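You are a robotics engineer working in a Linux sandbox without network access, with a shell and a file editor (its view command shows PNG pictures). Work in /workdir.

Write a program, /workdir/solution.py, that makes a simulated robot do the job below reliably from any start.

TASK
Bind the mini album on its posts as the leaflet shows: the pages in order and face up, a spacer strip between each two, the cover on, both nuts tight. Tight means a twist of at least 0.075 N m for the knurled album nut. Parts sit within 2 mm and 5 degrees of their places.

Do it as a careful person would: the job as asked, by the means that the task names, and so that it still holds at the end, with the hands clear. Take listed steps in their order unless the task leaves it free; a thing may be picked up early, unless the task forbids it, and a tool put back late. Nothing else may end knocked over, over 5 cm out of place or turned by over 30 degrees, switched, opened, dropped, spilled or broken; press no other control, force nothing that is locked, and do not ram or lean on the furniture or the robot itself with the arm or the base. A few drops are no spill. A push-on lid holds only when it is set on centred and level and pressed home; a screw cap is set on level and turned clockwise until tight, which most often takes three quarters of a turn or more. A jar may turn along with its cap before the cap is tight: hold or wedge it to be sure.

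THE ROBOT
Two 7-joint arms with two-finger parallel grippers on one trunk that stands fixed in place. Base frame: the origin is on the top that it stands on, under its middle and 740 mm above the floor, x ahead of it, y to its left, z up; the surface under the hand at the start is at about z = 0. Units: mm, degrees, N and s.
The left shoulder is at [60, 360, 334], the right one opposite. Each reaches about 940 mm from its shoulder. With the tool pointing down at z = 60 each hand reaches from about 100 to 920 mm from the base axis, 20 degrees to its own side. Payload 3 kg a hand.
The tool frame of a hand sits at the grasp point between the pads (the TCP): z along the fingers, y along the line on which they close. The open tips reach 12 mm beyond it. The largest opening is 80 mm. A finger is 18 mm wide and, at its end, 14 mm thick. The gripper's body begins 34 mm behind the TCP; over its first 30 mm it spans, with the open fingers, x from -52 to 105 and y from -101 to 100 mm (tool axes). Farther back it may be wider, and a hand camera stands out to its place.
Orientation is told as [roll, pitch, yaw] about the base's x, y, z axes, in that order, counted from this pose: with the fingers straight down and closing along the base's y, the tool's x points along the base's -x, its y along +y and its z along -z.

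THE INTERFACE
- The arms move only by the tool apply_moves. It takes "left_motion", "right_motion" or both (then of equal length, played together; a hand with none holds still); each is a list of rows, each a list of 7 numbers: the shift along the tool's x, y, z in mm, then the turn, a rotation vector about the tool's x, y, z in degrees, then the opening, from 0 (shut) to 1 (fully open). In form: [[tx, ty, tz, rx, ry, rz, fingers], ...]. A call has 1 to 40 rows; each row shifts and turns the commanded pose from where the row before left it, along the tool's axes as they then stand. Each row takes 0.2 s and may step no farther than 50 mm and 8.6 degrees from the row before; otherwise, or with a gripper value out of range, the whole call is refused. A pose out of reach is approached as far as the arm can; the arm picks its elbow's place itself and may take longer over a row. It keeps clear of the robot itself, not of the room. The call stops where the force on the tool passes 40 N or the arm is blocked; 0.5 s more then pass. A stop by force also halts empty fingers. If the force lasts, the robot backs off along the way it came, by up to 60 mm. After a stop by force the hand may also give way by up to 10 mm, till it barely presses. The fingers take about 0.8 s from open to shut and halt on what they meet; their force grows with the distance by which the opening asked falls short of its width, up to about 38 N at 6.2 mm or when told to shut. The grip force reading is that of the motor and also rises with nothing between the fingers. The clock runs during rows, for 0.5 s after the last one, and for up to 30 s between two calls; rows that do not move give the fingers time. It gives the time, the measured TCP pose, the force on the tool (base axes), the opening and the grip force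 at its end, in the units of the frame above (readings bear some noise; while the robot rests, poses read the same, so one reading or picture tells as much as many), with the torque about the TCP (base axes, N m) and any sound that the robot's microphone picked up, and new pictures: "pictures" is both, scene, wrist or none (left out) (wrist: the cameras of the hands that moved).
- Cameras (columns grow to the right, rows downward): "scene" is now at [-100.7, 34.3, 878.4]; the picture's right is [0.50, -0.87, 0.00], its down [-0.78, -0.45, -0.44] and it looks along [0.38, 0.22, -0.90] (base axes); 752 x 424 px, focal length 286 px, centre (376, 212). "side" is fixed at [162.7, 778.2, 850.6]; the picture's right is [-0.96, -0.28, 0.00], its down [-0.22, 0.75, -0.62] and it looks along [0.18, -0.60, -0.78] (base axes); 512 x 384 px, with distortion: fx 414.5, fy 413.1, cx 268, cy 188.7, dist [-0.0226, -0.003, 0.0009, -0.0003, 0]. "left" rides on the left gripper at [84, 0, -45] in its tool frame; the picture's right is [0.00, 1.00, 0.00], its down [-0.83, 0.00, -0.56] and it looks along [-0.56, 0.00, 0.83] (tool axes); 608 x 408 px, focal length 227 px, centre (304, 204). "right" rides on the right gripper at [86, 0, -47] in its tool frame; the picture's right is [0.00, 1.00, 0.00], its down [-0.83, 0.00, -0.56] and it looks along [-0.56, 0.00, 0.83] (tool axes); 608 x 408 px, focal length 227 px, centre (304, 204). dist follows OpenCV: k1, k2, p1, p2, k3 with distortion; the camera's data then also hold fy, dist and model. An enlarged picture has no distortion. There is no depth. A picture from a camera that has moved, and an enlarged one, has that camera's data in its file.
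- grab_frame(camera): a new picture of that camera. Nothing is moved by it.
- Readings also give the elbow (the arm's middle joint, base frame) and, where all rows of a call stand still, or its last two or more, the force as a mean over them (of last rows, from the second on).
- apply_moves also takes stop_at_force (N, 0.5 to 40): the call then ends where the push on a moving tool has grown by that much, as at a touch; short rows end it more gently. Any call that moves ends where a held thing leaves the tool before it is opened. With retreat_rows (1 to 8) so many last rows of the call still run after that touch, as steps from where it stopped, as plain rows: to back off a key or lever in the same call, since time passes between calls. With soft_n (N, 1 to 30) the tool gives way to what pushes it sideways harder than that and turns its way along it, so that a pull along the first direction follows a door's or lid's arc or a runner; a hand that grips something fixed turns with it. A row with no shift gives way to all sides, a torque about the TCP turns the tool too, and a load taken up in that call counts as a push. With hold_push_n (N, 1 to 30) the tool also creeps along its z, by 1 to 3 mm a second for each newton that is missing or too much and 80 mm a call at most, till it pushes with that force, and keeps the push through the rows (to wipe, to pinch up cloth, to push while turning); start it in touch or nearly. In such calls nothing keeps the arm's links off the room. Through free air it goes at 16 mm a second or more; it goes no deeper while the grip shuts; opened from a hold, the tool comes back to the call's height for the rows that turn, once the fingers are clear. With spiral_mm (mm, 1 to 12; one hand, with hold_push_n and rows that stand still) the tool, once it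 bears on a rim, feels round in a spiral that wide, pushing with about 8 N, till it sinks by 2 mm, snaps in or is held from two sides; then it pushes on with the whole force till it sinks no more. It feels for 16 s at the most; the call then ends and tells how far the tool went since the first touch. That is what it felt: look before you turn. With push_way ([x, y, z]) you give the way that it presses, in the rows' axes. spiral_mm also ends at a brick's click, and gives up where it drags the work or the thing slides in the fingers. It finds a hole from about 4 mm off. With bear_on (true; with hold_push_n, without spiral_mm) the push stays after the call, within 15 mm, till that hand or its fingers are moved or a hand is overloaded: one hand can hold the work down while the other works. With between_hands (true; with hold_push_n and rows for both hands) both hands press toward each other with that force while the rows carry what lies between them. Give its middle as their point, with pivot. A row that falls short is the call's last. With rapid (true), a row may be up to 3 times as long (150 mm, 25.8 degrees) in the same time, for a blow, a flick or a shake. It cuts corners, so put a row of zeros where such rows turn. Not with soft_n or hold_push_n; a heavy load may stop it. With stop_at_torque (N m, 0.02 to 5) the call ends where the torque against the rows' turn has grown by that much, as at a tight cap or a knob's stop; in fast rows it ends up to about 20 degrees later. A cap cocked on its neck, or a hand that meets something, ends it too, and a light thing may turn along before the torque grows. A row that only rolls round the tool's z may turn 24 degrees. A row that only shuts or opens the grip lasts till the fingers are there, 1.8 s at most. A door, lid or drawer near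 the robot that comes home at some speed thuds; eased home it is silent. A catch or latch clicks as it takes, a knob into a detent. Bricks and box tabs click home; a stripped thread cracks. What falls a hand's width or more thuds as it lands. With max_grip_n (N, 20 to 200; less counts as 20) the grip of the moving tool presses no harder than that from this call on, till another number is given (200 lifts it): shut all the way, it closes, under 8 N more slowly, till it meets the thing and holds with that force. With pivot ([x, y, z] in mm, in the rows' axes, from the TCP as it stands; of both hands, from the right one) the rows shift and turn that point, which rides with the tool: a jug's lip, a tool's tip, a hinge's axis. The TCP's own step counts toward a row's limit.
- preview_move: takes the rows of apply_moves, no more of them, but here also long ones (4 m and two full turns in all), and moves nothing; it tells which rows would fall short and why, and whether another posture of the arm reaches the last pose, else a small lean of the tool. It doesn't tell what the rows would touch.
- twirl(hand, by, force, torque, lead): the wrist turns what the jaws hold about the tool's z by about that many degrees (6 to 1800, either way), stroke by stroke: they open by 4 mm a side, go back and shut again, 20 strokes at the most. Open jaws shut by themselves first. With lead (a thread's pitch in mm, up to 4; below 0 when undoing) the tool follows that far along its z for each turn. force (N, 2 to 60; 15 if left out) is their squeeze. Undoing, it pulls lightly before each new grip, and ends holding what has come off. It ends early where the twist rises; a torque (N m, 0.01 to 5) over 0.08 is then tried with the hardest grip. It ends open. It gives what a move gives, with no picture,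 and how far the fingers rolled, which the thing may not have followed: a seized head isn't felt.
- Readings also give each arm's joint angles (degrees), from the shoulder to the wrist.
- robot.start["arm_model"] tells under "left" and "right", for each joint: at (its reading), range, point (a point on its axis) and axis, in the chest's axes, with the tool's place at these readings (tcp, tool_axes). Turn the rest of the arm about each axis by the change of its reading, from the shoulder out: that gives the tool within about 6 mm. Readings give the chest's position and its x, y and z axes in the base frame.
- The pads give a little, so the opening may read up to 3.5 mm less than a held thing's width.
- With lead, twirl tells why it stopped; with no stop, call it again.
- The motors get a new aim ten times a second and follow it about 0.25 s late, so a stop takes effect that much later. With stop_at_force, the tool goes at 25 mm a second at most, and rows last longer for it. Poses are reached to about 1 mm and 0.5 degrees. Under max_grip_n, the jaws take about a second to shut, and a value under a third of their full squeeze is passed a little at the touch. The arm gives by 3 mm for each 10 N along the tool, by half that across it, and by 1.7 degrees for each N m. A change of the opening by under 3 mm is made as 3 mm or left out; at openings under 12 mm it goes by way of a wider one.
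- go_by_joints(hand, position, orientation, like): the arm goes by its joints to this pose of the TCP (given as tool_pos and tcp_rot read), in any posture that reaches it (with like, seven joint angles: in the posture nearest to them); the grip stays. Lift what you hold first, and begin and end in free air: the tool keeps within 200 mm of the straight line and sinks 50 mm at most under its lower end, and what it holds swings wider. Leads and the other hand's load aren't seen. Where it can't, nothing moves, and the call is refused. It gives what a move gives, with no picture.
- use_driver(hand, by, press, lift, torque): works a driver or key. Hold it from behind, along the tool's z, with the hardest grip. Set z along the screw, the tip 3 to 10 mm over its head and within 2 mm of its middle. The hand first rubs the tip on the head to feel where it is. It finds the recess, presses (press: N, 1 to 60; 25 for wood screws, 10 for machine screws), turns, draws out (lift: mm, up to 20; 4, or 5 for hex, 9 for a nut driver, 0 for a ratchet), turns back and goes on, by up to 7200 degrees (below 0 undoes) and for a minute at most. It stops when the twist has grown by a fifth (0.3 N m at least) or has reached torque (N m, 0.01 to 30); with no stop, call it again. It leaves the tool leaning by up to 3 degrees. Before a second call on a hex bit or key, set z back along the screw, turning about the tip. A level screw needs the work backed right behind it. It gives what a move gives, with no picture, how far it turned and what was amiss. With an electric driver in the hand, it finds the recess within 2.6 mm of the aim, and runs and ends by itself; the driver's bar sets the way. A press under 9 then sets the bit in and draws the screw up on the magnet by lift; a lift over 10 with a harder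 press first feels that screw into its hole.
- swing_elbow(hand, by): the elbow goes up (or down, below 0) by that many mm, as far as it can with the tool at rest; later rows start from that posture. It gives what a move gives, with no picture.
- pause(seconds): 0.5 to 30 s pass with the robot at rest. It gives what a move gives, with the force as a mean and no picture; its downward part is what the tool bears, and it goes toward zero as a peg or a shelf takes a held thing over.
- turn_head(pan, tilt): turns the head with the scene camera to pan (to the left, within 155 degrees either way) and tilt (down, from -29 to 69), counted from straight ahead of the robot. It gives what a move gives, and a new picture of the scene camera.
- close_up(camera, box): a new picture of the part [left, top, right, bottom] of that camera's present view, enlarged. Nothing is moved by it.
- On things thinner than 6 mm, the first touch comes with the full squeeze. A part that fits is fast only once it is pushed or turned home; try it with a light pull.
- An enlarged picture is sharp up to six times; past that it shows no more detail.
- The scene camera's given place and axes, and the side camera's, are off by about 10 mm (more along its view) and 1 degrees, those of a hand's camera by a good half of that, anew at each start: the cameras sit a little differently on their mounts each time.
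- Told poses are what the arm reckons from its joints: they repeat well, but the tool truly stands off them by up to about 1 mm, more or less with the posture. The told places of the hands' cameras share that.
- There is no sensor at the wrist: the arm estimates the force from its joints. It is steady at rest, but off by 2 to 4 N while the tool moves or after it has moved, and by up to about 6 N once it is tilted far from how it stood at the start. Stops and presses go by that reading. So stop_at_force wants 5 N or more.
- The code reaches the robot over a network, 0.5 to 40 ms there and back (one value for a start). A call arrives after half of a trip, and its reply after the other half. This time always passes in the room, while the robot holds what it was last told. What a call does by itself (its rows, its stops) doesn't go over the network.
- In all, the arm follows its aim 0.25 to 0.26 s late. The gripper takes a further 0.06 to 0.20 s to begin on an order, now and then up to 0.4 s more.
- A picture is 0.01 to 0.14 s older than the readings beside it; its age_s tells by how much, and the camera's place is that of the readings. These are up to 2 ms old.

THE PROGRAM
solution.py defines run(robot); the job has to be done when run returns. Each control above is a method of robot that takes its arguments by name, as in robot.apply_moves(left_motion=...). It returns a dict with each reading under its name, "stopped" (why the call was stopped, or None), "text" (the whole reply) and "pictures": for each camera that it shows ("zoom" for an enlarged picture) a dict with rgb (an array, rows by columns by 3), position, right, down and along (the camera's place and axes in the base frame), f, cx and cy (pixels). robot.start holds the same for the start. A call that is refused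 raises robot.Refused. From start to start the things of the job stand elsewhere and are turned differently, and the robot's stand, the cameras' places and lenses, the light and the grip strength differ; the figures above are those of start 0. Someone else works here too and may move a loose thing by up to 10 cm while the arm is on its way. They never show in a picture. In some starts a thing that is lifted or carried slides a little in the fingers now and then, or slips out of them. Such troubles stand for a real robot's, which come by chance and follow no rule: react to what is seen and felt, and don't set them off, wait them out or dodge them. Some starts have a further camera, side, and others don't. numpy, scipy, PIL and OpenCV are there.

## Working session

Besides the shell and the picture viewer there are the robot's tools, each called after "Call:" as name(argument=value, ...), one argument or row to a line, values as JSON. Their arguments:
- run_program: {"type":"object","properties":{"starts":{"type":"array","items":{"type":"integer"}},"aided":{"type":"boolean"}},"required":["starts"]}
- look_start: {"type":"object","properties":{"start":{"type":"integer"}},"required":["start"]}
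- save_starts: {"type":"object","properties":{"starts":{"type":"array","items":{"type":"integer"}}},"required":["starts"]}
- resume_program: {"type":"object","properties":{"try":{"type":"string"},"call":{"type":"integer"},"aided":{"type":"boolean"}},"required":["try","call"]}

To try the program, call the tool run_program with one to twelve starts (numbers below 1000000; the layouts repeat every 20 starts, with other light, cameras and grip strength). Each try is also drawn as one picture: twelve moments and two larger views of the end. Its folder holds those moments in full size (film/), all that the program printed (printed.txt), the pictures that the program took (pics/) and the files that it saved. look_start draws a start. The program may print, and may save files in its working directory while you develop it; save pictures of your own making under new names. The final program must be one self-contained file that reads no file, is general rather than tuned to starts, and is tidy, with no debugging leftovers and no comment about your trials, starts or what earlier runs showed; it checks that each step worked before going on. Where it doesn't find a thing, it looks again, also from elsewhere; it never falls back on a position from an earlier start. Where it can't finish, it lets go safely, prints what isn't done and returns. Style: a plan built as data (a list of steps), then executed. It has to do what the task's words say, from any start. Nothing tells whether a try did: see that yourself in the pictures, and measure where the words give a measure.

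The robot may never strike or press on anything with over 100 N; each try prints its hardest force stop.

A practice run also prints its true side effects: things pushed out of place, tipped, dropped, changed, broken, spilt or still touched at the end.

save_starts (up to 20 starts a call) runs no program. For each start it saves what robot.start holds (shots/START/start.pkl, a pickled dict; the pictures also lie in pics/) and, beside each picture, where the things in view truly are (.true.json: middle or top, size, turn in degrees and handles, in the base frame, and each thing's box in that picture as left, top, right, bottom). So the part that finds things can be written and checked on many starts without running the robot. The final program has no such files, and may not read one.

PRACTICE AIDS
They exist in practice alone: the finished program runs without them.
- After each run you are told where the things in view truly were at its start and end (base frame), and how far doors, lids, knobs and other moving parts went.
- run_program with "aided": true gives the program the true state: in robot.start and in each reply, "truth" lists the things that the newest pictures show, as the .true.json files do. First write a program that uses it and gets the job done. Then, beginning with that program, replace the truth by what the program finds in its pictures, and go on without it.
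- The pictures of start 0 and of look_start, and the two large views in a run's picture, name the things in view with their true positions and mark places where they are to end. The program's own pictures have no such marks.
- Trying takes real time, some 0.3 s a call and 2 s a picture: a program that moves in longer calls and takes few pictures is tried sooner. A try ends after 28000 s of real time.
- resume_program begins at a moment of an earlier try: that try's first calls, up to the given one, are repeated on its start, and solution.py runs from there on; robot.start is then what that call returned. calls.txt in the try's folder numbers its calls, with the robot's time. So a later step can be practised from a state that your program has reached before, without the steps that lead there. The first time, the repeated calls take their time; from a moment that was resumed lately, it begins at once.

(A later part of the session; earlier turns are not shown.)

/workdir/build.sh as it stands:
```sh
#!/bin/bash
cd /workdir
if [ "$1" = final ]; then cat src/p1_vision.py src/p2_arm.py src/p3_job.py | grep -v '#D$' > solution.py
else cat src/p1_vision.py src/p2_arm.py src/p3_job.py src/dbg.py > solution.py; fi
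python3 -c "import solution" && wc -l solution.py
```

```bash
cd /workdir; ./build.sh final; cp -r src src_056; awk 'length > 120' solution.py | wc -l; grep -n "debug\|QUICK" solution.py | head; echo; grep -v "^    view\|drawn\|by joints" runs/056_start42013/log.txt | tail -120 | cut -c1-200
```

```text
1803 solution.py
0

  held nut s 0.89 change [-0.05 -0.33  0.05 -0.09 -0.06  0.  ] at [306.0 132.7 71.1] h-90.6 t0.4  TRUE [305.0, 132.0, 65.0] y103.0 t0 z[59.0, 71.0]
    stopped right [306.2 132.5 69.2] h90.3 t0.1 w 18.0: stopped in row 2 (right hand): the force on the tool changed by as much as was asked; the commanded pose now l
  nut down [306.7 132.5 65.4] h-90.1 t0.5 post [306.9 132.1  66.7]
  twirl [305.4 132.0 66.1] h110.1 t0.2 w 0.0 ', tilt: [14.6, 63.1]\nfingers rolled: 160.0\nstrokes: 2\nstopped: the grip shut on nothing' T [0.13, 0.0, 0.08]
  nut s 0.00 -0.0 -40.0 41.6 tilt 0.0 expected 41.6 stack 35.0  TRUE [380.0, 210.0, 12.0] y-90.0 t0 z[6.0, 18.0]
  nut s 0.27 -1.0 -40.6 42.3 tilt 0.4 expected 41.6 stack 35.0  TRUE [380.0, 210.0, 12.0] y-90.0 t0 z[6.0, 18.0]
  fell to [381.9 211.0 17.3] h0.0 t0.4  TRUE [380.0, 210.0, 12.0] y-90.0 t0 z[6.0, 18.0]
  Trying again: the nut did not take the thread   [1386s]
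  again 2 s 0.91 moved [-6.8 -0.6  0.4  0.   0.2 -0.3]
  posts [300.1 171.3 11.7] h-0.2 t0.0 s 0.87  TRUE [280.0, 171.0, 30.0] y-90.0 t0 z[6.0, 53.0]
  choice ('right', True, 0.0, 4.0, 0.0, 90.0, 0.0) [48.0, 30.4, 14.4, 115.8, -12.7, 35.2, -19.3]
  look nut [381.2 210.3 19.3] h-0.0 t0.6  TRUE [380.0, 210.0, 12.0] y-90.0 t0 z[6.0, 18.0]
  choice ('right', True, 0.0, 4.0, 0.0, 90.0, 0.0) [48.0, 38.6, 13.5, 102.3, -13.0, 40.5, -21.4]
  close nut [381.2 210.7 18.7] h0.0 t0.1 s 0.78  TRUE [380.0, 210.0, 12.0] y-90.0 t0 z[6.0, 18.0]
  grip overlap 7.6 width 18.3 hand [381.0 210.0 23.2] h89.6 t0.1
  held nut s 0.90 change [ 0.91 -0.2  -0.37  0.03 -0.5  -0.01] at [301.2 132.1 74.3] h0.5 t0.1  TRUE [300.0, 132.0, 68.0] y-90.0 t0 z[62.0, 74.0]
  held nut s 0.86 change [-0.17  0.09  0.5  -0.05  0.04 -0.  ] at [300.2 131.4 70.5] h0.5 t0.5  TRUE [299.0, 131.0, 64.0] y-90.0 t0 z[58.0, 70.0]
    stopped right [299.1 130.1 69.2] h89.9 t0.0 w 18.3: stopped in row 2 (right hand): the force on the tool changed by as much as was asked; the commanded pose now l
  nut down [299.7 130.7 64.8] h0.3 t0.2 post [299.9 131.3  66.7]
  twirl [299.6 130.1 68.6] h89.7 t0.6 w 29.3 ', tilt: [14.6, 63.1]\nfingers rolled: 360.0\nstrokes: 4' T [0.08, -0.13, 0.08]
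  nut s 0.89 0.1 -40.7 40.1 tilt 0.2 expected 41.2 stack 35.0  TRUE [299.0, 130.0, 57.0] y-90.0 t0 z[51.0, 63.0]
Step 18: screw the second nut tight   [1555s]
  t 1160 488
  seen nut: [499.8 96.0 26.1] h0.0 t0.0
  Trying again: no grip fits the nut where it lies   [1574s]
  again 2 s 0.77 moved [ 0.3 -0.2  0.2  0.1  0.1 -0.1]
  posts [300.6 171.2 11.7] h0.3 t0.0 s 0.54  TRUE [281.0, 170.0, 30.0] y-90.0 t0 z[6.0, 53.0]
  seen nut: [499.4 96.0 26.3] h0.0 t0.1
  Trying again: no grip fits the nut where it lies   [1599s]
  again 2 s 0.89 moved [-0.2 -0.4  0.3 -0.   0.2 -0.7]
  posts [300.3 170.5 11.7] h0.1 t0.0 s 0.60  TRUE [281.0, 170.0, 30.0] y-90.0 t0 z[6.0, 53.0]
  seen nut: [498.9 96.2 27.7] h0.0 t0.2
  Trying again: no grip fits the nut where it lies   [1624s]
  again 2 s 0.87 moved [ 0.1  0.7  0.3  0.   0.1 -0.5]
  posts [300.5 171.2 11.7] h0.3 t0.0 s 0.59  TRUE [281.0, 170.0, 30.0] y-90.0 t0 z[6.0, 53.0]
  seen nut: [499.4 95.7 27.0] h-0.0 t0.1
  Trying again: no grip fits the nut where it lies   [1649s]
  again 2 s 0.76 moved [-0.1  0.1  0.4  0.   0.1 -0.6]
  posts [300.5 170.9 11.7] h0.3 t0.0 s 0.61  TRUE [281.0, 170.0, 30.0] y-90.0 t0 z[6.0, 53.0]
  seen nut: [504.3 95.0 16.3] h-0.0 t0.2
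  Trying again: no grip fits the nut where it lies   [1673s]
  again 2 s 0.88 moved [-0.3  0.3  0.3  0.   0.1 -0.7]
  posts [300.2 171.2 11.7] h0.1 t0.0 s 0.56  TRUE [281.0, 170.0, 30.0] y-90.0 t0 z[6.0, 53.0]
  seen nut: [498.2 95.8 28.3] h0.0 t0.2
  Trying again: no grip fits the nut where it lies   [1698s]
  again 2 s 0.85 moved [ 0.1 -0.1  0.4  0.   0.1 -0.4]
  posts [300.3 170.7 11.7] h0.2 t0.0 s 0.59  TRUE [281.0, 170.0, 30.0] y-90.0 t0 z[6.0, 53.0]
  seen nut: [498.4 95.8 28.2] h-0.0 t0.1
  Trying again: no grip fits the nut where it lies   [1722s]
  again 2 s 0.79 moved [ 0.1  0.5  0.4  0.   0.1 -0.5]
  posts [300.5 171.3 11.7] h0.2 t0.0 s 0.57  TRUE [281.0, 170.0, 30.0] y-90.0 t0 z[6.0, 53.0]
  seen nut: [498.7 95.9 27.1] h0.0 t0.1
  Trying again: no grip fits the nut where it lies   [1747s]
  again 2 s 0.80 moved [-0.1  0.   0.3  0.1  0.1 -0.6]
  posts [300.3 171.1 11.7] h0.1 t0.0 s 0.58  TRUE [281.0, 170.0, 30.0] y-90.0 t0 z[6.0, 53.0]
  seen nut: [499.9 95.6 25.4] h0.0 t0.1
  Trying again: no grip fits the nut where it lies   [1772s]
  again 2 s 0.90 moved [-0.   0.1  0.4  0.   0.2 -0.5]
  posts [300.4 171.1 11.7] h0.3 t0.0 s 0.59  TRUE [281.0, 170.0, 30.0] y-90.0 t0 z[6.0, 53.0]
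  seen nut: [499.3 95.7 26.6] h0.0 t0.1
  Trying again: no grip fits the nut where it lies   [1797s]
  again 2 s 0.90 moved [-0.1  0.1  0.4  0.   0.2 -0.6]
  posts [300.3 171.1 11.7] h0.1 t0.0 s 0.59  TRUE [281.0, 170.0, 30.0] y-90.0 t0 z[6.0, 53.0]
  seen nut: [499.1 95.9 26.8] h0.0 t0.1
  Trying again: no grip fits the nut where it lies   [1821s]
  again 2 s 0.90 moved [-0.  -0.1  0.3  0.   0.2 -0.4]
  posts [300.4 171.0 11.7] h0.2 t0.0 s 0.57  TRUE [281.0, 170.0, 30.0] y-90.0 t0 z[6.0, 53.0]
  seen nut: [504.5 95.4 16.1] h0.0 t0.2
  Trying again: no grip fits the nut where it lies   [1846s]
  again 2 s 0.70 moved [-0.1  0.2  0.3 -0.   0.1 -0.5]
  seen nut: [498.7 95.9 27.9] h-0.0 t0.1
  Trying again: no grip fits the nut where it lies   [1873s]
  again 2 s 0.89 moved [-0.   0.1  0.3  0.   0.2 -0.5]
  posts [300.4 171.1 11.7] h0.2 t0.0 s 0.55  TRUE [281.0, 170.0, 30.0] y-90.0 t0 z[6.0, 53.0]
  seen nut: [498.4 95.9 27.8] h0.0 t0.2
  Trying again: no grip fits the nut where it lies   [1898s]
  again 2 s 0.72 moved [-0.   0.3  0.2  0.   0.1 -0.5]
  posts [300.6 171.5 11.7] h0.4 t0.0 s 0.55  TRUE [281.0, 170.0, 30.0] y-90.0 t0 z[6.0, 53.0]
  seen nut: [499.3 95.7 26.9] h0.0 t0.3
  Trying again: no grip fits the nut where it lies   [1924s]
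  again 2 s 0.89 moved [-0.3 -0.4  0.4 -0.   0.2 -0.7]
  posts [300.3 170.9 11.7] h0.1 t0.0 s 0.58  TRUE [281.0, 170.0, 30.0] y-90.0 t0 z[6.0, 53.0]
  seen nut: [504.4 95.3 16.4] h-0.0 t0.3
  Trying again: no grip fits the nut where it lies   [1949s]
  again 2 s 0.81 moved [-0.   0.2  0.2  0.   0.2 -0.4]
  posts [300.3 171.2 11.7] h0.1 t0.0 s 0.55  TRUE [281.0, 170.0, 30.0] y-90.0 t0 z[6.0, 53.0]
  seen nut: [499.2 96.3 26.6] h0.0 t0.0
  Trying again: no grip fits the nut where it lies   [1974s]
  again 2 s 0.86 moved [ 0.   0.   0.2  0.   0.1 -0.4]
  posts [300.3 171.1 11.7] h0.2 t0.0 s 0.54  TRUE [281.0, 170.0, 30.0] y-90.0 t0 z[6.0, 53.0]
  seen nut: [504.5 94.8 16.1] h-0.0 t0.3
  Trying again: no grip fits the nut where it lies   [1998s]
  again 2 s 0.71 moved [ 0.3  0.1  0.5 -0.   0.  -0.5]
  posts [300.5 170.6 11.7] h0.2 t0.0 s 0.52  TRUE [281.0, 170.0, 30.0] y-90.0 t0 z[6.0, 53.0]
  seen nut: [499.1 96.0 26.8] h0.0 t0.2
  Trying again: no grip fits the nut where it lies   [2024s]
  again 2 s 0.82 moved [-0.1  0.5  0.4 -0.   0.1 -0.5]
  posts [300.3 170.8 11.7] h0.0 t0.0 s 0.53  TRUE [281.0, 170.0, 30.0] y-90.0 t0 z[6.0, 53.0]
  seen nut: [498.7 95.7 27.5] h0.0 t0.0
  Trying again: no grip fits the nut where it lies   [2051s]
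  again 2 s 0.89 moved [ 0.1  0.5  0.3 -0.   0.1 -0.4]
  posts [300.7 171.3 11.7] h0.5 t0.0 s 0.54  TRUE [281.0, 170.0, 30.0] y-90.0 t0 z[6.0, 53.0]
  seen nut: [499.2 96.2 26.9] h0.0 t0.0
  Trying again: no grip fits the nut where it lies   [2074s]
  again 2 s 0.81 moved [-0.3 -0.1  0.2 -0.   0.2 -0.8]
  posts [300.4 171.0 11.7] h0.1 t0.0 s 0.53  TRUE [281.0, 170.0, 30.0] y-90.0 t0 z[6.0, 53.0]
  seen nut: [499.4 96.1 26.7] h-0.0 t0.1
  Trying again: no grip fits the nut where it lies   [2098s]
  again 2 s 0.77 moved [ 0.   0.3  0.2  0.   0.1 -0.4]
  posts [300.6 171.6 11.7] h0.3 t0.0 s 0.54  TRUE [281.0, 170.0, 30.0] y-90.0 t0 z[6.0, 53.0]
  seen nut: [499.8 95.8 25.5] h-0.0 t0.1
  Trying again: no grip fits the nut where it lies   [2122s]
  again 2 s 0.88 moved [-0.3 -0.4  0.3  0.   0.2 -0.7]
  posts [300.4 171.0 11.7] h0.2 t0.0 s 0.58  TRUE [281.0, 170.0, 30.0] y-90.0 t0 z[6.0, 53.0]
  seen nut: [499.2 96.0 27.3] h-0.0 t0.2
  Trying again: no grip fits the nut where it lies   [2147s]
  again 2 s 0.77 moved [-0.1  0.2  0.2  0.1  0.1 -0.6]
  posts [300.4 171.4 11.7] h0.1 t0.0 s 0.59  TRUE [281.0, 170.0, 30.0] y-90.0 t0 z[6.0, 53.0]
Stopped: it went wrong too often   [2153s]
Not done: screw the second nut tight; make sure the first nut is still tight; clear the hands   [2153s]
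```

```bash
cd /workdir; grep -v "^    view\|drawn\|by joints" runs/056_start42008/log.txt | tail -70 | cut -c1-200; ls runs/056_start42008 | tail -30
```

```text
  choice ('right', True, 0.0, 4.0, 0.0, 0.0, 0.0) [47.1, 30.4, 10.0, 80.2, 15.7, 84.4, 52.9]
  look nut [360.7 310.5 1.5] h0.0 t0.7  TRUE [348.0, 311.0, 12.0] y-64.0 t180 z[6.0, 18.0]
  choice ('right', True, 0.0, 4.0, 0.0, 180.0, 0.0) [65.5, 49.9, 1.6, 80.1, -1.5, 49.6, 67.3]
  Trying again: the nut is not where it was   [2000s]
  again 2 s 0.91 moved [ 0.1  0.2  0.5 -0.1  0.2 -0.4]
  posts [299.2 269.4 10.9] h0.4 t0.0 s 0.54  TRUE [280.0, 270.0, 30.0] y-90.0 t0 z[6.0, 53.0]
  seen nut: [348.1 310.6 13.4] h0.0 t0.2
  choice ('right', True, 0.0, 4.0, 0.0, 0.0, 0.0) [46.3, 30.8, 11.1, 79.7, 15.1, 84.6, 53.1]
  look nut [360.8 310.5 1.7] h-0.0 t0.9  TRUE [348.0, 311.0, 12.0] y-64.0 t180 z[6.0, 18.0]
  choice ('right', True, 0.0, 4.0, 0.0, 180.0, 0.0) [64.0, 50.0, 3.6, 80.1, -3.7, 50.0, 68.6]
  Trying again: the nut is not where it was   [2020s]
  again 2 s 0.90 moved [-0.1  0.2  0.5 -0.   0.1 -0.5]
  posts [299.2 269.5 10.9] h0.4 t0.0 s 0.58  TRUE [280.0, 270.0, 30.0] y-90.0 t0 z[6.0, 53.0]
  seen nut: [347.8 310.8 12.5] h0.0 t0.2
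  choice ('right', True, 0.0, 4.0, 0.0, 0.0, 0.0) [45.0, 30.8, 12.9, 80.0, 14.2, 84.3, 53.7]
  Trying again: the nut is not where it was   [2037s]
  again 2 s 0.93 moved [ 0.   0.   0.7 -0.   0.2 -0.5]
  posts [299.2 269.1 10.9] h0.3 t0.0 s 0.55  TRUE [280.0, 270.0, 30.0] y-90.0 t0 z[6.0, 53.0]
  seen nut: [348.2 311.8 10.2] h-0.0 t0.2
  choice ('right', True, 0.0, 4.0, 0.0, 0.0, 0.0) [44.3, 30.7, 13.7, 80.1, 14.0, 84.2, 53.8]
  Trying again: the nut is not where it was   [2052s]
  again 2 s 0.86 moved [-0.1  0.5  0.6 -0.   0.1 -0.4]
  posts [299.1 270.1 10.9] h0.3 t0.0 s 0.56  TRUE [280.0, 270.0, 30.0] y-90.0 t0 z[6.0, 53.0]
  seen nut: [348.0 311.3 11.4] h-0.0 t0.2
  choice ('right', True, 0.0, 4.0, 0.0, 0.0, 0.0) [42.7, 30.4, 15.6, 81.2, 13.2, 83.2, 54.1]
  Trying again: the nut is not where it was   [2067s]
  again 2 s 0.92 moved [-0.1 -0.5  0.5 -0.   0.1 -0.3]
  posts [299.0 269.9 10.9] h0.2 t0.0 s 0.52  TRUE [280.0, 270.0, 30.0] y-90.0 t0 z[6.0, 53.0]
  seen nut: [348.2 311.4 11.1] h0.0 t0.1
  choice ('right', True, 0.0, 4.0, 0.0, 0.0, 0.0) [42.0, 31.5, 16.9, 79.6, 12.2, 84.3, 54.7]
  Trying again: the nut is not where it was   [2082s]
  again 2 s 0.91 moved [ 0.2 -0.4  0.7 -0.1  0.1 -0.2]
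  posts [299.3 268.9 10.9] h0.7 t0.0 s 0.56  TRUE [280.0, 270.0, 30.0] y-90.0 t0 z[6.0, 53.0]
  seen nut: [348.0 310.7 13.2] h0.0 t0.2
  choice ('right', True, 0.0, 4.0, 0.0, 0.0, 0.0) [41.4, 31.8, 17.8, 79.3, 11.6, 84.4, 55.0]
  look nut [360.0 310.4 2.2] h-0.0 t1.1  TRUE [348.0, 311.0, 12.0] y-64.0 t180 z[6.0, 18.0]
  choice ('right', True, 0.0, 4.0, 0.0, 180.0, 0.0) [60.1, 50.2, 8.6, 80.0, -8.3, 50.1, 71.2]
  Trying again: the nut is not where it was   [2103s]
  again 2 s 0.74 moved [-0.4  0.9  0.4 -0.1  0.1 -0.7]
  posts [299.0 270.3 10.9] h0.2 t0.0 s 0.53  TRUE [280.0, 270.0, 30.0] y-90.0 t0 z[6.0, 53.0]
  seen nut: [348.0 310.4 14.2] h0.0 t0.3
  choice ('right', True, 0.0, 4.0, 0.0, 0.0, 0.0) [41.8, 30.9, 16.9, 80.6, 12.2, 83.6, 54.3]
  Trying again: the nut is not where it was   [2119s]
  again 2 s 0.87 moved [ 0.1 -0.6  0.6 -0.   0.1 -0.3]
  posts [299.1 270.0 10.9] h0.3 t0.0 s 0.55  TRUE [280.0, 270.0, 30.0] y-90.0 t0 z[6.0, 53.0]
  seen nut: [347.9 311.1 12.6] h0.0 t0.2
  choice ('right', True, 0.0, 4.0, 0.0, 0.0, 0.0) [40.1, 31.1, 19.3, 80.6, 11.0, 83.4, 55.4]
  Trying again: the nut is not where it was   [2134s]
  again 2 s 0.81 moved [-0.1 -0.5  0.4 -0.   0.1 -0.3]
  posts [299.1 270.0 10.9] h0.2 t0.0 s 0.54  TRUE [280.0, 270.0, 30.0] y-90.0 t0 z[6.0, 53.0]
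  seen nut: [348.2 311.3 10.9] h-0.0 t0.2
  choice ('right', True, 0.0, 4.0, 0.0, 0.0, 0.0) [39.8, 30.9, 19.6, 81.2, 11.1, 82.9, 55.0]
  Trying again: the nut is not where it was   [2148s]
  again 2 s 0.82 moved [-0.2 -0.4  0.5 -0.   0.1 -0.3]
  posts [298.9 269.9 10.9] h0.2 t0.0 s 0.53  TRUE [280.0, 270.0, 30.0] y-90.0 t0 z[6.0, 53.0]
  seen nut: [348.1 310.5 13.2] h0.0 t0.2 | [308.7 548.7 30.7] h-0.0 t0.4
  choice ('right', True, 0.0, 4.0, 0.0, 0.0, 0.0) [38.8, 31.9, 21.2, 79.9, 10.0, 83.9, 55.9]
  look nut [345.3 310.3 19.7] h0.0 t0.8  TRUE [348.0, 311.0, 12.0] y-64.0 t180 z[6.0, 18.0]
  choice ('right', True, 0.0, 4.0, 0.0, 180.0, 0.0) [58.4, 50.7, 11.0, 79.7, -10.7, 50.8, 72.1]
  look nut [337.6 310.9 3.5] h0.0 t1.1  TRUE [348.0, 311.0, 12.0] y-64.0 t180 z[6.0, 18.0]
  close nut [340.2 310.8 6.8] h0.0 t1.2 s 0.31  TRUE [348.0, 311.0, 12.0] y-64.0 t180 z[6.0, 18.0]
  Trying again: the nut has moved   [2174s]
  again 2 s 0.93 moved [ 0.3 -0.5  0.6 -0.1  0.1 -0.2]
  posts [299.0 269.3 10.9] h0.2 t0.0 s 0.54  TRUE [280.0, 270.0, 30.0] y-90.0 t0 z[6.0, 53.0]
  look nut [348.8 310.5 16.9] h0.0 t0.2  TRUE [348.0, 311.0, 12.0] y-64.0 t180 z[6.0, 18.0]
  Trying again: no grip fits the nut where it lies   [2190s]
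  again 2 s 0.84 moved [ 0.2  0.4  0.5 -0.   0.1 -0.2]
  posts [299.3 269.5 10.9] h0.5 t0.0 s 0.51  TRUE [280.0, 270.0, 30.0] y-90.0 t0 z[6.0, 53.0]
Stopped: it went wrong too often   [2196s]
Not done: screw the second nut tight; make sure the first nut is still tight; clear the hands   [2196s]
d058_held_purple.jpg
d059_held_purple.jpg
d060_top_purple.jpg
d061_pick_cover.jpg
d062_lost_cover.jpg
d063_pick_cover.jpg
d064_held_cover.jpg
d065_held_cover.jpg
d066_top_cover.jpg
d067_pick_nut.jpg
d068_lost_nut.jpg
d069_pick_nut.jpg
d070_held_nut.jpg
d071_held_nut.jpg
d072_nut.jpg
d073_pick_nut.jpg
d074_lost_nut.jpg
d075_lost_nut.jpg
d076_pick_nut.jpg
d077_lost_nut.jpg
d078_lost_nut.jpg
d079_pick_nut.jpg
film
film.png
log.txt
pics
printed.txt
pv.txt
solution.py
views.pkl
```

```bash
cd /workdir; grep -v "^    view\|by joints" runs/056_start42013/log.txt | awk '/Step 16/{p=1} /Step 18/{p=0} p' | cut -c1-190 | head -120
```

```text
Step 16: put on the cover   [1031s]
  t 790 488
  choice ('right', True, 0.0, 6.5, 0.0, 90.0, 0.0) [20.5, 39.2, 43.6, 114.6, -40.7, 42.4, -0.4]
  look cover [426.3 -19.4 18.8] h-0.2 t0.1  TRUE [425.0, -20.0, 16.0] y-90.0 t0 z[14.0, 18.0]
  choice ('right', True, 0.0, 6.5, 0.0, 90.0, 0.0) [-6.9, 27.4, 46.0, 134.8, -39.2, 31.6, -19.6]
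  close cover [426.4 -19.5 18.2] h-0.2 t0.3 s 0.93  TRUE [425.0, -20.0, 16.0] y-90.0 t0 z[14.0, 18.0]
    drawn d053
  grip overlap 5.3 width 53.1 hand [426.4 -19.3 24.9] h89.8 t0.4
  INJECT drop cover at 179 of 330
    drawn d054
  fell to [286.6 46.8 18.0] h-0.4 t2.9  TRUE [286.0, 46.0, 15.0] y-90.0 t2 z[11.0, 20.0]
  Trying again: the INJ cover slipped out of the fingers   [1056s]
  choice ('right', True, 0.0, 6.5, 0.0, 90.0, 0.0) [1.3, 20.0, 50.7, 128.7, 5.3, 54.3, 48.4]
  look cover [286.8 46.1 17.7] h-0.3 t2.4  TRUE [286.0, 46.0, 15.0] y-90.0 t2 z[11.0, 20.0]
  choice ('right', True, 0.0, 6.5, 0.0, 90.0, 0.0) [6.1, 24.9, 50.4, 139.5, -39.3, 33.4, -0.4]
  close cover [286.8 46.2 17.8] h-0.4 t2.4 s 0.96  TRUE [286.0, 46.0, 15.0] y-90.0 t2 z[11.0, 20.0]
    drawn d055
  grip overlap 5.3 width 53.1 hand [287.0 46.5 24.5] h89.6 t0.3
  held cover s 0.94 change [ 0.82 -0.23 -0.16 -2.51 -0.21  0.07] at [281.6 171.9 67.6] h0.2 t2.3  TRUE [280.0, 171.0, 65.0] y-90.0 t2 z[60.0, 70.0]
    drawn d056
  gap 4 off [ 0.24  0.06 -0.36  0.32  0.01  0.09]
  gap 1.5 off [ 0.46 -0.14  0.23 -0.08  0.11  0.09]
  gap -2 off [-0.65  0.06 -0.02  0.02  0.11  0.09]
    stopped right [281.1 171.9 63.6] h90.2 t2.3 w 53.1: stopped in row 2 (right hand): the force on the tool changed by as much as was asked; the commanded pose now l
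  held cover s 0.95 change [ 0.01 -0.14  0.3  -0.03  0.03 -0.01] at [281.8 171.8 56.8] h0.3 t0.0  TRUE [281.0, 171.0, 54.0] y-90.0 t0 z[52.0, 56.0]
    drawn d057
  engaged [[0.3, -39.6, 41.2], [-0.2, 40.4, 41.1]] F [-1.2, -1.0, 0.9]
  held cover s 0.93 change [-0.37  0.52 -0.04  0.    0.   -0.05] at [281.4 172.0 70.6] h0.2 t0.0  TRUE [280.0, 171.0, 68.0] y-90.0 t0 z[66.0, 70.0]
    drawn d058
  gap 4 off [ 0.18  0.71  0.08 -0.01  0.04  0.15]
  gap 1.5 off [-0.02 -0.89  0.29 -0.12 -0.26 -0.25]
  gap -2 off [ 0.19  0.41  0.38 -0.1  -0.26  0.25]
  gap -5 off [-0.47 -0.28 -1.    0.08  0.24 -0.25]
  held cover s 0.92 change [ 0.09 -0.2  -0.38 -0.05  0.06  0.03] at [282.1 171.7 54.3] h0.1 t0.3  TRUE [281.0, 171.0, 52.0] y-90.0 t0 z[49.0, 54.0]
    drawn d059
  engaged [[0.6, -39.7, 38.8], [0.2, 40.3, 38.4]] F [-3.0, 1.1, 1.6]
    stopped right [281.6 171.7 55.2] h89.8 t2.0 w 53.1: stopped in row 4 (right hand): the force on the tool changed by as much as was asked; the commanded pose now l
  lowered gap 1.5 F [-2.4, 0.7, 2.0]
  top cover s 0.95 off [0.46 0.21 1.24] tilt 1.1  TRUE [281.0, 171.0, 45.0] y-90.0 t1 z[42.0, 49.0]
    drawn d060
  posts [300.2 171.3 11.7] h-0.2 t0.0 s 0.90  TRUE [281.0, 171.0, 30.0] y-90.0 t0 z[6.0, 53.0]
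Step 17: screw the first nut tight   [1145s]
  t 850 488
  choice ('right', True, 0.0, 4.0, 0.0, 90.0, 0.0) [21.0, 39.0, 43.1, 114.3, -39.8, 42.9, -1.3]
  look nut [378.5 147.2 19.0] h0.0 t0.4  TRUE [377.0, 147.0, 12.0] y-170.0 t0 z[6.0, 18.0]
  choice ('right', True, 0.0, 4.0, 0.0, 90.0, 0.0) [17.3, 40.0, 41.6, 113.6, -40.0, 41.6, -6.4]
  close nut [378.2 147.4 18.7] h0.0 t0.1 s 0.75  TRUE [377.0, 147.0, 12.0] y-170.0 t0 z[6.0, 18.0]
    drawn d061
  grip overlap 8.4 width 18.0 hand [378.1 146.9 22.3] h89.8 t0.1
  INJECT drop nut at 60 of 105
    drawn d062
  fell to [348.7 141.6 13.6] h-0.0 t0.5  TRUE [347.0, 141.0, 12.0] y-167.0 t0 z[6.0, 18.0]
  Trying again: the INJ nut slipped out of the fingers   [1162s]
  choice ('right', True, 0.0, 4.0, 0.0, 0.0, 0.0) [18.3, 34.9, 38.4, 104.1, -0.9, 62.7, 54.4]
  look nut [347.9 141.6 18.6] h0.0 t0.1  TRUE [347.0, 141.0, 12.0] y-167.0 t0 z[6.0, 18.0]
  choice ('right', True, 0.0, 4.0, 0.0, 0.0, 0.0) [34.1, 30.7, 25.2, 120.0, -23.0, 33.8, 75.8]
  close nut [348.0 141.6 18.7] h0.0 t0.2 s 0.41  TRUE [347.0, 141.0, 12.0] y-167.0 t0 z[6.0, 18.0]
    drawn d063
  Trying again: the nut has moved   [1167s]
  again 2 s 0.77 moved [ 0.4  0.8  0.  -0.1 -0.1 -0.2]
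  posts [300.3 171.2 11.7] h-0.2 t0.0 s 0.73  TRUE [281.0, 171.0, 30.0] y-90.0 t0 z[6.0, 53.0]
  choice ('right', True, 0.0, 4.0, 0.0, 0.0, 0.0) [21.9, 38.3, 41.9, 114.8, -38.6, 41.5, -2.1]
  look nut [347.8 141.6 18.9] h0.0 t0.2  TRUE [347.0, 141.0, 12.0] y-167.0 t0 z[6.0, 18.0]
  choice ('right', True, 0.0, 4.0, 0.0, 0.0, 0.0) [33.6, 30.9, 26.0, 119.8, -23.1, 34.6, 76.0]
  close nut [348.1 141.4 18.7] h-0.0 t0.2 s 0.44  TRUE [347.0, 141.0, 12.0] y-167.0 t0 z[6.0, 18.0]
    drawn d064
  Trying again: the nut has moved   [1178s]
  again 2 s 0.69 moved [ 6.5  1.3 -0.6 -0.1  0.1 -0. ]
  choice ('right', True, 0.0, 4.0, 0.0, 0.0, 0.0) [21.6, 38.5, 42.3, 114.6, -39.0, 42.0, -1.9]
  look nut [347.7 141.5 19.1] h0.0 t0.2  TRUE [347.0, 141.0, 12.0] y-167.0 t0 z[6.0, 18.0]
  choice ('right', True, 0.0, 4.0, 0.0, 0.0, 0.0) [33.2, 30.8, 26.3, 120.2, -23.5, 33.9, 76.2]
  close nut [347.9 141.3 18.7] h0.0 t0.2 s 0.45  TRUE [347.0, 141.0, 12.0] y-167.0 t0 z[6.0, 18.0]
    drawn d065
  Trying again: the nut has moved   [1189s]
  again 2 s 0.79 moved [ 0.2  1.1  0.  -0.1 -0.  -0.2]
  posts [300.2 171.5 11.7] h-0.2 t0.0 s 0.81  TRUE [281.0, 171.0, 30.0] y-90.0 t0 z[6.0, 53.0]
  choice ('right', True, 0.0, 4.0, 0.0, 0.0, 0.0) [21.4, 38.6, 42.4, 114.8, -39.1, 41.7, -1.3]
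  look nut [347.8 141.5 19.1] h0.0 t0.2  TRUE [347.0, 141.0, 12.0] y-167.0 t0 z[6.0, 18.0]
  choice ('right', True, 0.0, 4.0, 0.0, 0.0, 0.0) [33.0, 31.0, 26.5, 119.8, -23.7, 34.6, 75.8]
  close nut [347.9 141.5 18.6] h0.0 t0.2 s 0.44  TRUE [347.0, 141.0, 12.0] y-167.0 t0 z[6.0, 18.0]
    drawn d066
  Trying again: the nut has moved   [1200s]
  again 2 s 0.77 moved [ 0.3  0.5 -0.  -0.1  0.  -0.2]
  posts [300.3 171.3 11.7] h-0.2 t0.0 s 0.82  TRUE [281.0, 171.0, 30.0] y-90.0 t0 z[6.0, 53.0]
  choice ('right', True, 0.0, 4.0, 0.0, 0.0, 0.0) [22.0, 38.3, 41.8, 114.7, -38.3, 41.7, -2.2]
  look nut [348.0 141.5 19.1] h0.0 t0.2  TRUE [347.0, 141.0, 12.0] y-167.0 t0 z[6.0, 18.0]
  choice ('right', True, 0.0, 4.0, 0.0, 0.0, 0.0) [33.9, 30.6, 25.5, 120.2, -22.9, 33.8, 75.8]
  close nut [347.9 141.5 18.7] h0.0 t0.2 s 0.45  TRUE [347.0, 141.0, 12.0] y-167.0 t0 z[6.0, 18.0]
    drawn d067
  Trying again: the nut has moved   [1211s]
  again 2 s 0.78 moved [ 0.3  0.7  0.1 -0.1 -0.  -0.2]
  posts [300.4 171.2 11.7] h-0.2 t0.0 s 0.74  TRUE [281.0, 171.0, 30.0] y-90.0 t0 z[6.0, 53.0]
  choice ('right', True, 0.0, 4.0, 0.0, 0.0, 0.0) [21.6, 38.5, 42.3, 114.6, -38.5, 42.0, -2.0]
  look nut [347.8 141.6 19.0] h0.0 t0.3  TRUE [347.0, 141.0, 12.0] y-167.0 t0 z[6.0, 18.0]
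  choice ('right', True, 0.0, 4.0, 0.0, 0.0, 0.0) [33.7, 30.7, 25.8, 120.1, -23.7, 34.0, 76.1]
  close nut [348.0 141.5 18.8] h-0.0 t0.2 s 0.45  TRUE [347.0, 141.0, 12.0] y-167.0 t0 z[6.0, 18.0]
    drawn d068
  Trying again: the nut has moved   [1221s]
  again 2 s 0.76 moved [ 0.   0.8  0.  -0.1 -0.  -0.3]
  posts [300.2 171.2 11.7] h-0.2 t0.0 s 0.75  TRUE [281.0, 171.0, 30.0] y-90.0 t0 z[6.0, 53.0]
  choice ('right', True, 0.0, 4.0, 0.0, 0.0, 0.0) [21.2, 38.7, 42.6, 114.7, -38.9, 41.7, -2.1]
  look nut [347.9 141.5 19.0] h0.0 t0.3  TRUE [347.0, 141.0, 12.0] y-167.0 t0 z[6.0, 18.0]
  choice ('right', True, 0.0, 4.0, 0.0, 0.0, 0.0) [33.2, 30.8, 26.2, 120.1, -23.7, 34.0, 76.2]
  close nut [348.1 141.2 18.7] h-0.0 t0.2 s 0.44  TRUE [347.0, 141.0, 12.0] y-167.0 t0 z[6.0, 18.0]
    drawn d069
  Trying again: the nut has moved   [1232s]
  again 2 s 0.78 moved [ 0.3  0.8 -0.1 -0.   0.1 -0.3]
  posts [300.3 171.4 11.7] h-0.2 t0.0 s 0.83  TRUE [281.0, 171.0, 30.0] y-90.0 t0 z[6.0, 53.0]
  choice ('right', True, 0.0, 4.0, 0.0, 0.0, 0.0) [21.1, 38.8, 42.7, 114.6, -39.1, 41.9, -1.8]
  look nut [347.8 141.7 19.0] h-0.0 t0.3  TRUE [347.0, 141.0, 12.0] y-167.0 t0 z[6.0, 18.0]
  choice ('right', True, 0.0, 4.0, 0.0, 0.0, 0.0) [32.8, 31.0, 26.7, 119.8, -23.9, 34.5, 76.0]
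  close nut [348.1 141.2 18.6] h-0.0 t0.2 s 0.43  TRUE [347.0, 141.0, 12.0] y-167.0 t0 z[6.0, 18.0]
    drawn d070
  Trying again: the nut has moved   [1243s]
  again 2 s 0.77 moved [ 0.3  0.7 -0.1 -0.1  0.  -0.3]
  posts [300.4 171.4 11.7] h-0.2 t0.0 s 0.78  TRUE [281.0, 171.0, 30.0] y-90.0 t0 z[6.0, 53.0]
  choice ('right', True, 0.0, 4.0, 0.0, 0.0, 0.0) [22.0, 38.2, 41.7, 114.9, -38.4, 41.2, -2.3]
  look nut [347.9 141.4 19.1] h-0.0 t0.3  TRUE [347.0, 141.0, 12.0] y-167.0 t0 z[6.0, 18.0]
  choice ('right', True, 0.0, 4.0, 0.0, 0.0, 0.0) [33.8, 30.7, 25.7, 120.0, -23.2, 34.0, 75.7]
  close nut [348.1 141.4 19.0] h-0.0 t0.2 s 0.43  TRUE [347.0, 141.0, 12.0] y-167.0 t0 z[6.0, 18.0]
```

View /workdir/runs/056_start42013/d064_pick_nut.jpg

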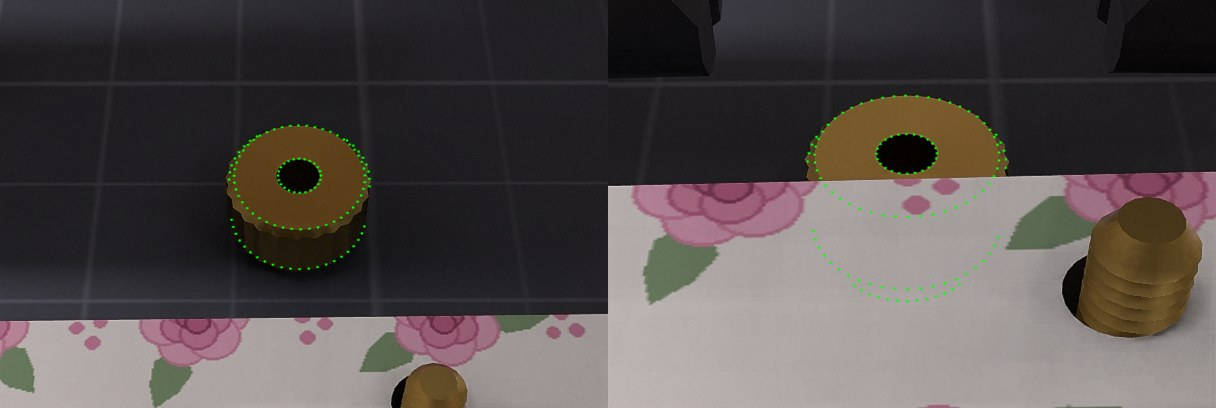

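```bash
cd /workdir; grep -v "^    view\|by joints" runs/056_start42013/log.txt | awk '/Step 16/{p=1} /Step 18/{p=0} p' | cut -c1-190 | grep -n "again 2\|close nut\|Trying\|posts" | tail -42
```

```text
75:  again 2 s 0.79 moved [ 0.2  1.1  0.  -0.1 -0.  -0.2]
76:  posts [300.2 171.5 11.7] h-0.2 t0.0 s 0.81  TRUE [281.0, 171.0, 30.0] y-90.0 t0 z[6.0, 53.0]
80:  close nut [347.9 141.5 18.6] h0.0 t0.2 s 0.44  TRUE [347.0, 141.0, 12.0] y-167.0 t0 z[6.0, 18.0]
82:  Trying again: the nut has moved   [1200s]
83:  again 2 s 0.77 moved [ 0.3  0.5 -0.  -0.1  0.  -0.2]
84:  posts [300.3 171.3 11.7] h-0.2 t0.0 s 0.82  TRUE [281.0, 171.0, 30.0] y-90.0 t0 z[6.0, 53.0]
88:  close nut [347.9 141.5 18.7] h0.0 t0.2 s 0.45  TRUE [347.0, 141.0, 12.0] y-167.0 t0 z[6.0, 18.0]
90:  Trying again: the nut has moved   [1211s]
91:  again 2 s 0.78 moved [ 0.3  0.7  0.1 -0.1 -0.  -0.2]
92:  posts [300.4 171.2 11.7] h-0.2 t0.0 s 0.74  TRUE [281.0, 171.0, 30.0] y-90.0 t0 z[6.0, 53.0]
96:  close nut [348.0 141.5 18.8] h-0.0 t0.2 s 0.45  TRUE [347.0, 141.0, 12.0] y-167.0 t0 z[6.0, 18.0]
98:  Trying again: the nut has moved   [1221s]
99:  again 2 s 0.76 moved [ 0.   0.8  0.  -0.1 -0.  -0.3]
100:  posts [300.2 171.2 11.7] h-0.2 t0.0 s 0.75  TRUE [281.0, 171.0, 30.0] y-90.0 t0 z[6.0, 53.0]
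104:  close nut [348.1 141.2 18.7] h-0.0 t0.2 s 0.44  TRUE [347.0, 141.0, 12.0] y-167.0 t0 z[6.0, 18.0]
106:  Trying again: the nut has moved   [1232s]
107:  again 2 s 0.78 moved [ 0.3  0.8 -0.1 -0.   0.1 -0.3]
108:  posts [300.3 171.4 11.7] h-0.2 t0.0 s 0.83  TRUE [281.0, 171.0, 30.0] y-90.0 t0 z[6.0, 53.0]
112:  close nut [348.1 141.2 18.6] h-0.0 t0.2 s 0.43  TRUE [347.0, 141.0, 12.0] y-167.0 t0 z[6.0, 18.0]
114:  Trying again: the nut has moved   [1243s]
115:  again 2 s 0.77 moved [ 0.3  0.7 -0.1 -0.1  0.  -0.3]
116:  posts [300.4 171.4 11.7] h-0.2 t0.0 s 0.78  TRUE [281.0, 171.0, 30.0] y-90.0 t0 z[6.0, 53.0]
120:  close nut [348.1 141.4 19.0] h-0.0 t0.2 s 0.43  TRUE [347.0, 141.0, 12.0] y-167.0 t0 z[6.0, 18.0]
122:  Trying again: the nut has moved   [1253s]
123:  again 2 s 0.64 moved [ 0.1  6.8  0.7  0.   0.  -0.2]
127:  close nut [348.0 141.4 18.6] h-0.0 t0.2 s 0.44  TRUE [347.0, 141.0, 12.0] y-167.0 t0 z[6.0, 18.0]
129:  Trying again: the nut has moved   [1265s]
130:  again 2 s 0.76 moved [ 0.1  0.6  0.  -0.1 -0.  -0.2]
131:  posts [300.2 171.3 11.7] h-0.2 t0.0 s 0.86  TRUE [281.0, 171.0, 30.0] y-90.0 t0 z[6.0, 53.0]
135:  close nut [348.0 141.7 18.8] h-0.0 t0.2 s 0.43  TRUE [347.0, 141.0, 12.0] y-167.0 t0 z[6.0, 18.0]
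137:  Trying again: the nut has moved   [1276s]
138:  again 2 s 0.76 moved [ 0.3  0.6 -0.  -0.1  0.1 -0.2]
139:  posts [300.2 171.3 11.7] h-0.2 t0.0 s 0.80  TRUE [281.0, 171.0, 30.0] y-90.0 t0 z[6.0, 53.0]
143:  close nut [347.8 141.5 18.8] h-0.0 t0.2 s 0.45  TRUE [347.0, 141.0, 12.0] y-167.0 t0 z[6.0, 18.0]
145:  Trying again: the nut has moved   [1286s]
146:  again 2 s 0.72 moved [ 6.8  0.8 -0.2 -0.1 -0.  -0. ]
147:  posts [306.4 172.2 11.7] h0.2 t0.0 s 0.21  TRUE [281.0, 171.0, 30.0] y-90.0 t0 z[6.0, 53.0]
151:  close nut [348.2 141.2 18.4] h0.0 t0.4 s 0.87  TRUE [347.0, 141.0, 12.0] y-167.0 t0 z[6.0, 18.0]
167:  Trying again: the nut did not take the thread   [1386s]
168:  again 2 s 0.91 moved [-6.8 -0.6  0.4  0.   0.2 -0.3]
169:  posts [300.1 171.3 11.7] h-0.2 t0.0 s 0.87  TRUE [280.0, 171.0, 30.0] y-90.0 t0 z[6.0, 53.0]
173:  close nut [381.2 210.7 18.7] h0.0 t0.1 s 0.78  TRUE [380.0, 210.0, 12.0] y-90.0 t0 z[6.0, 18.0]
```

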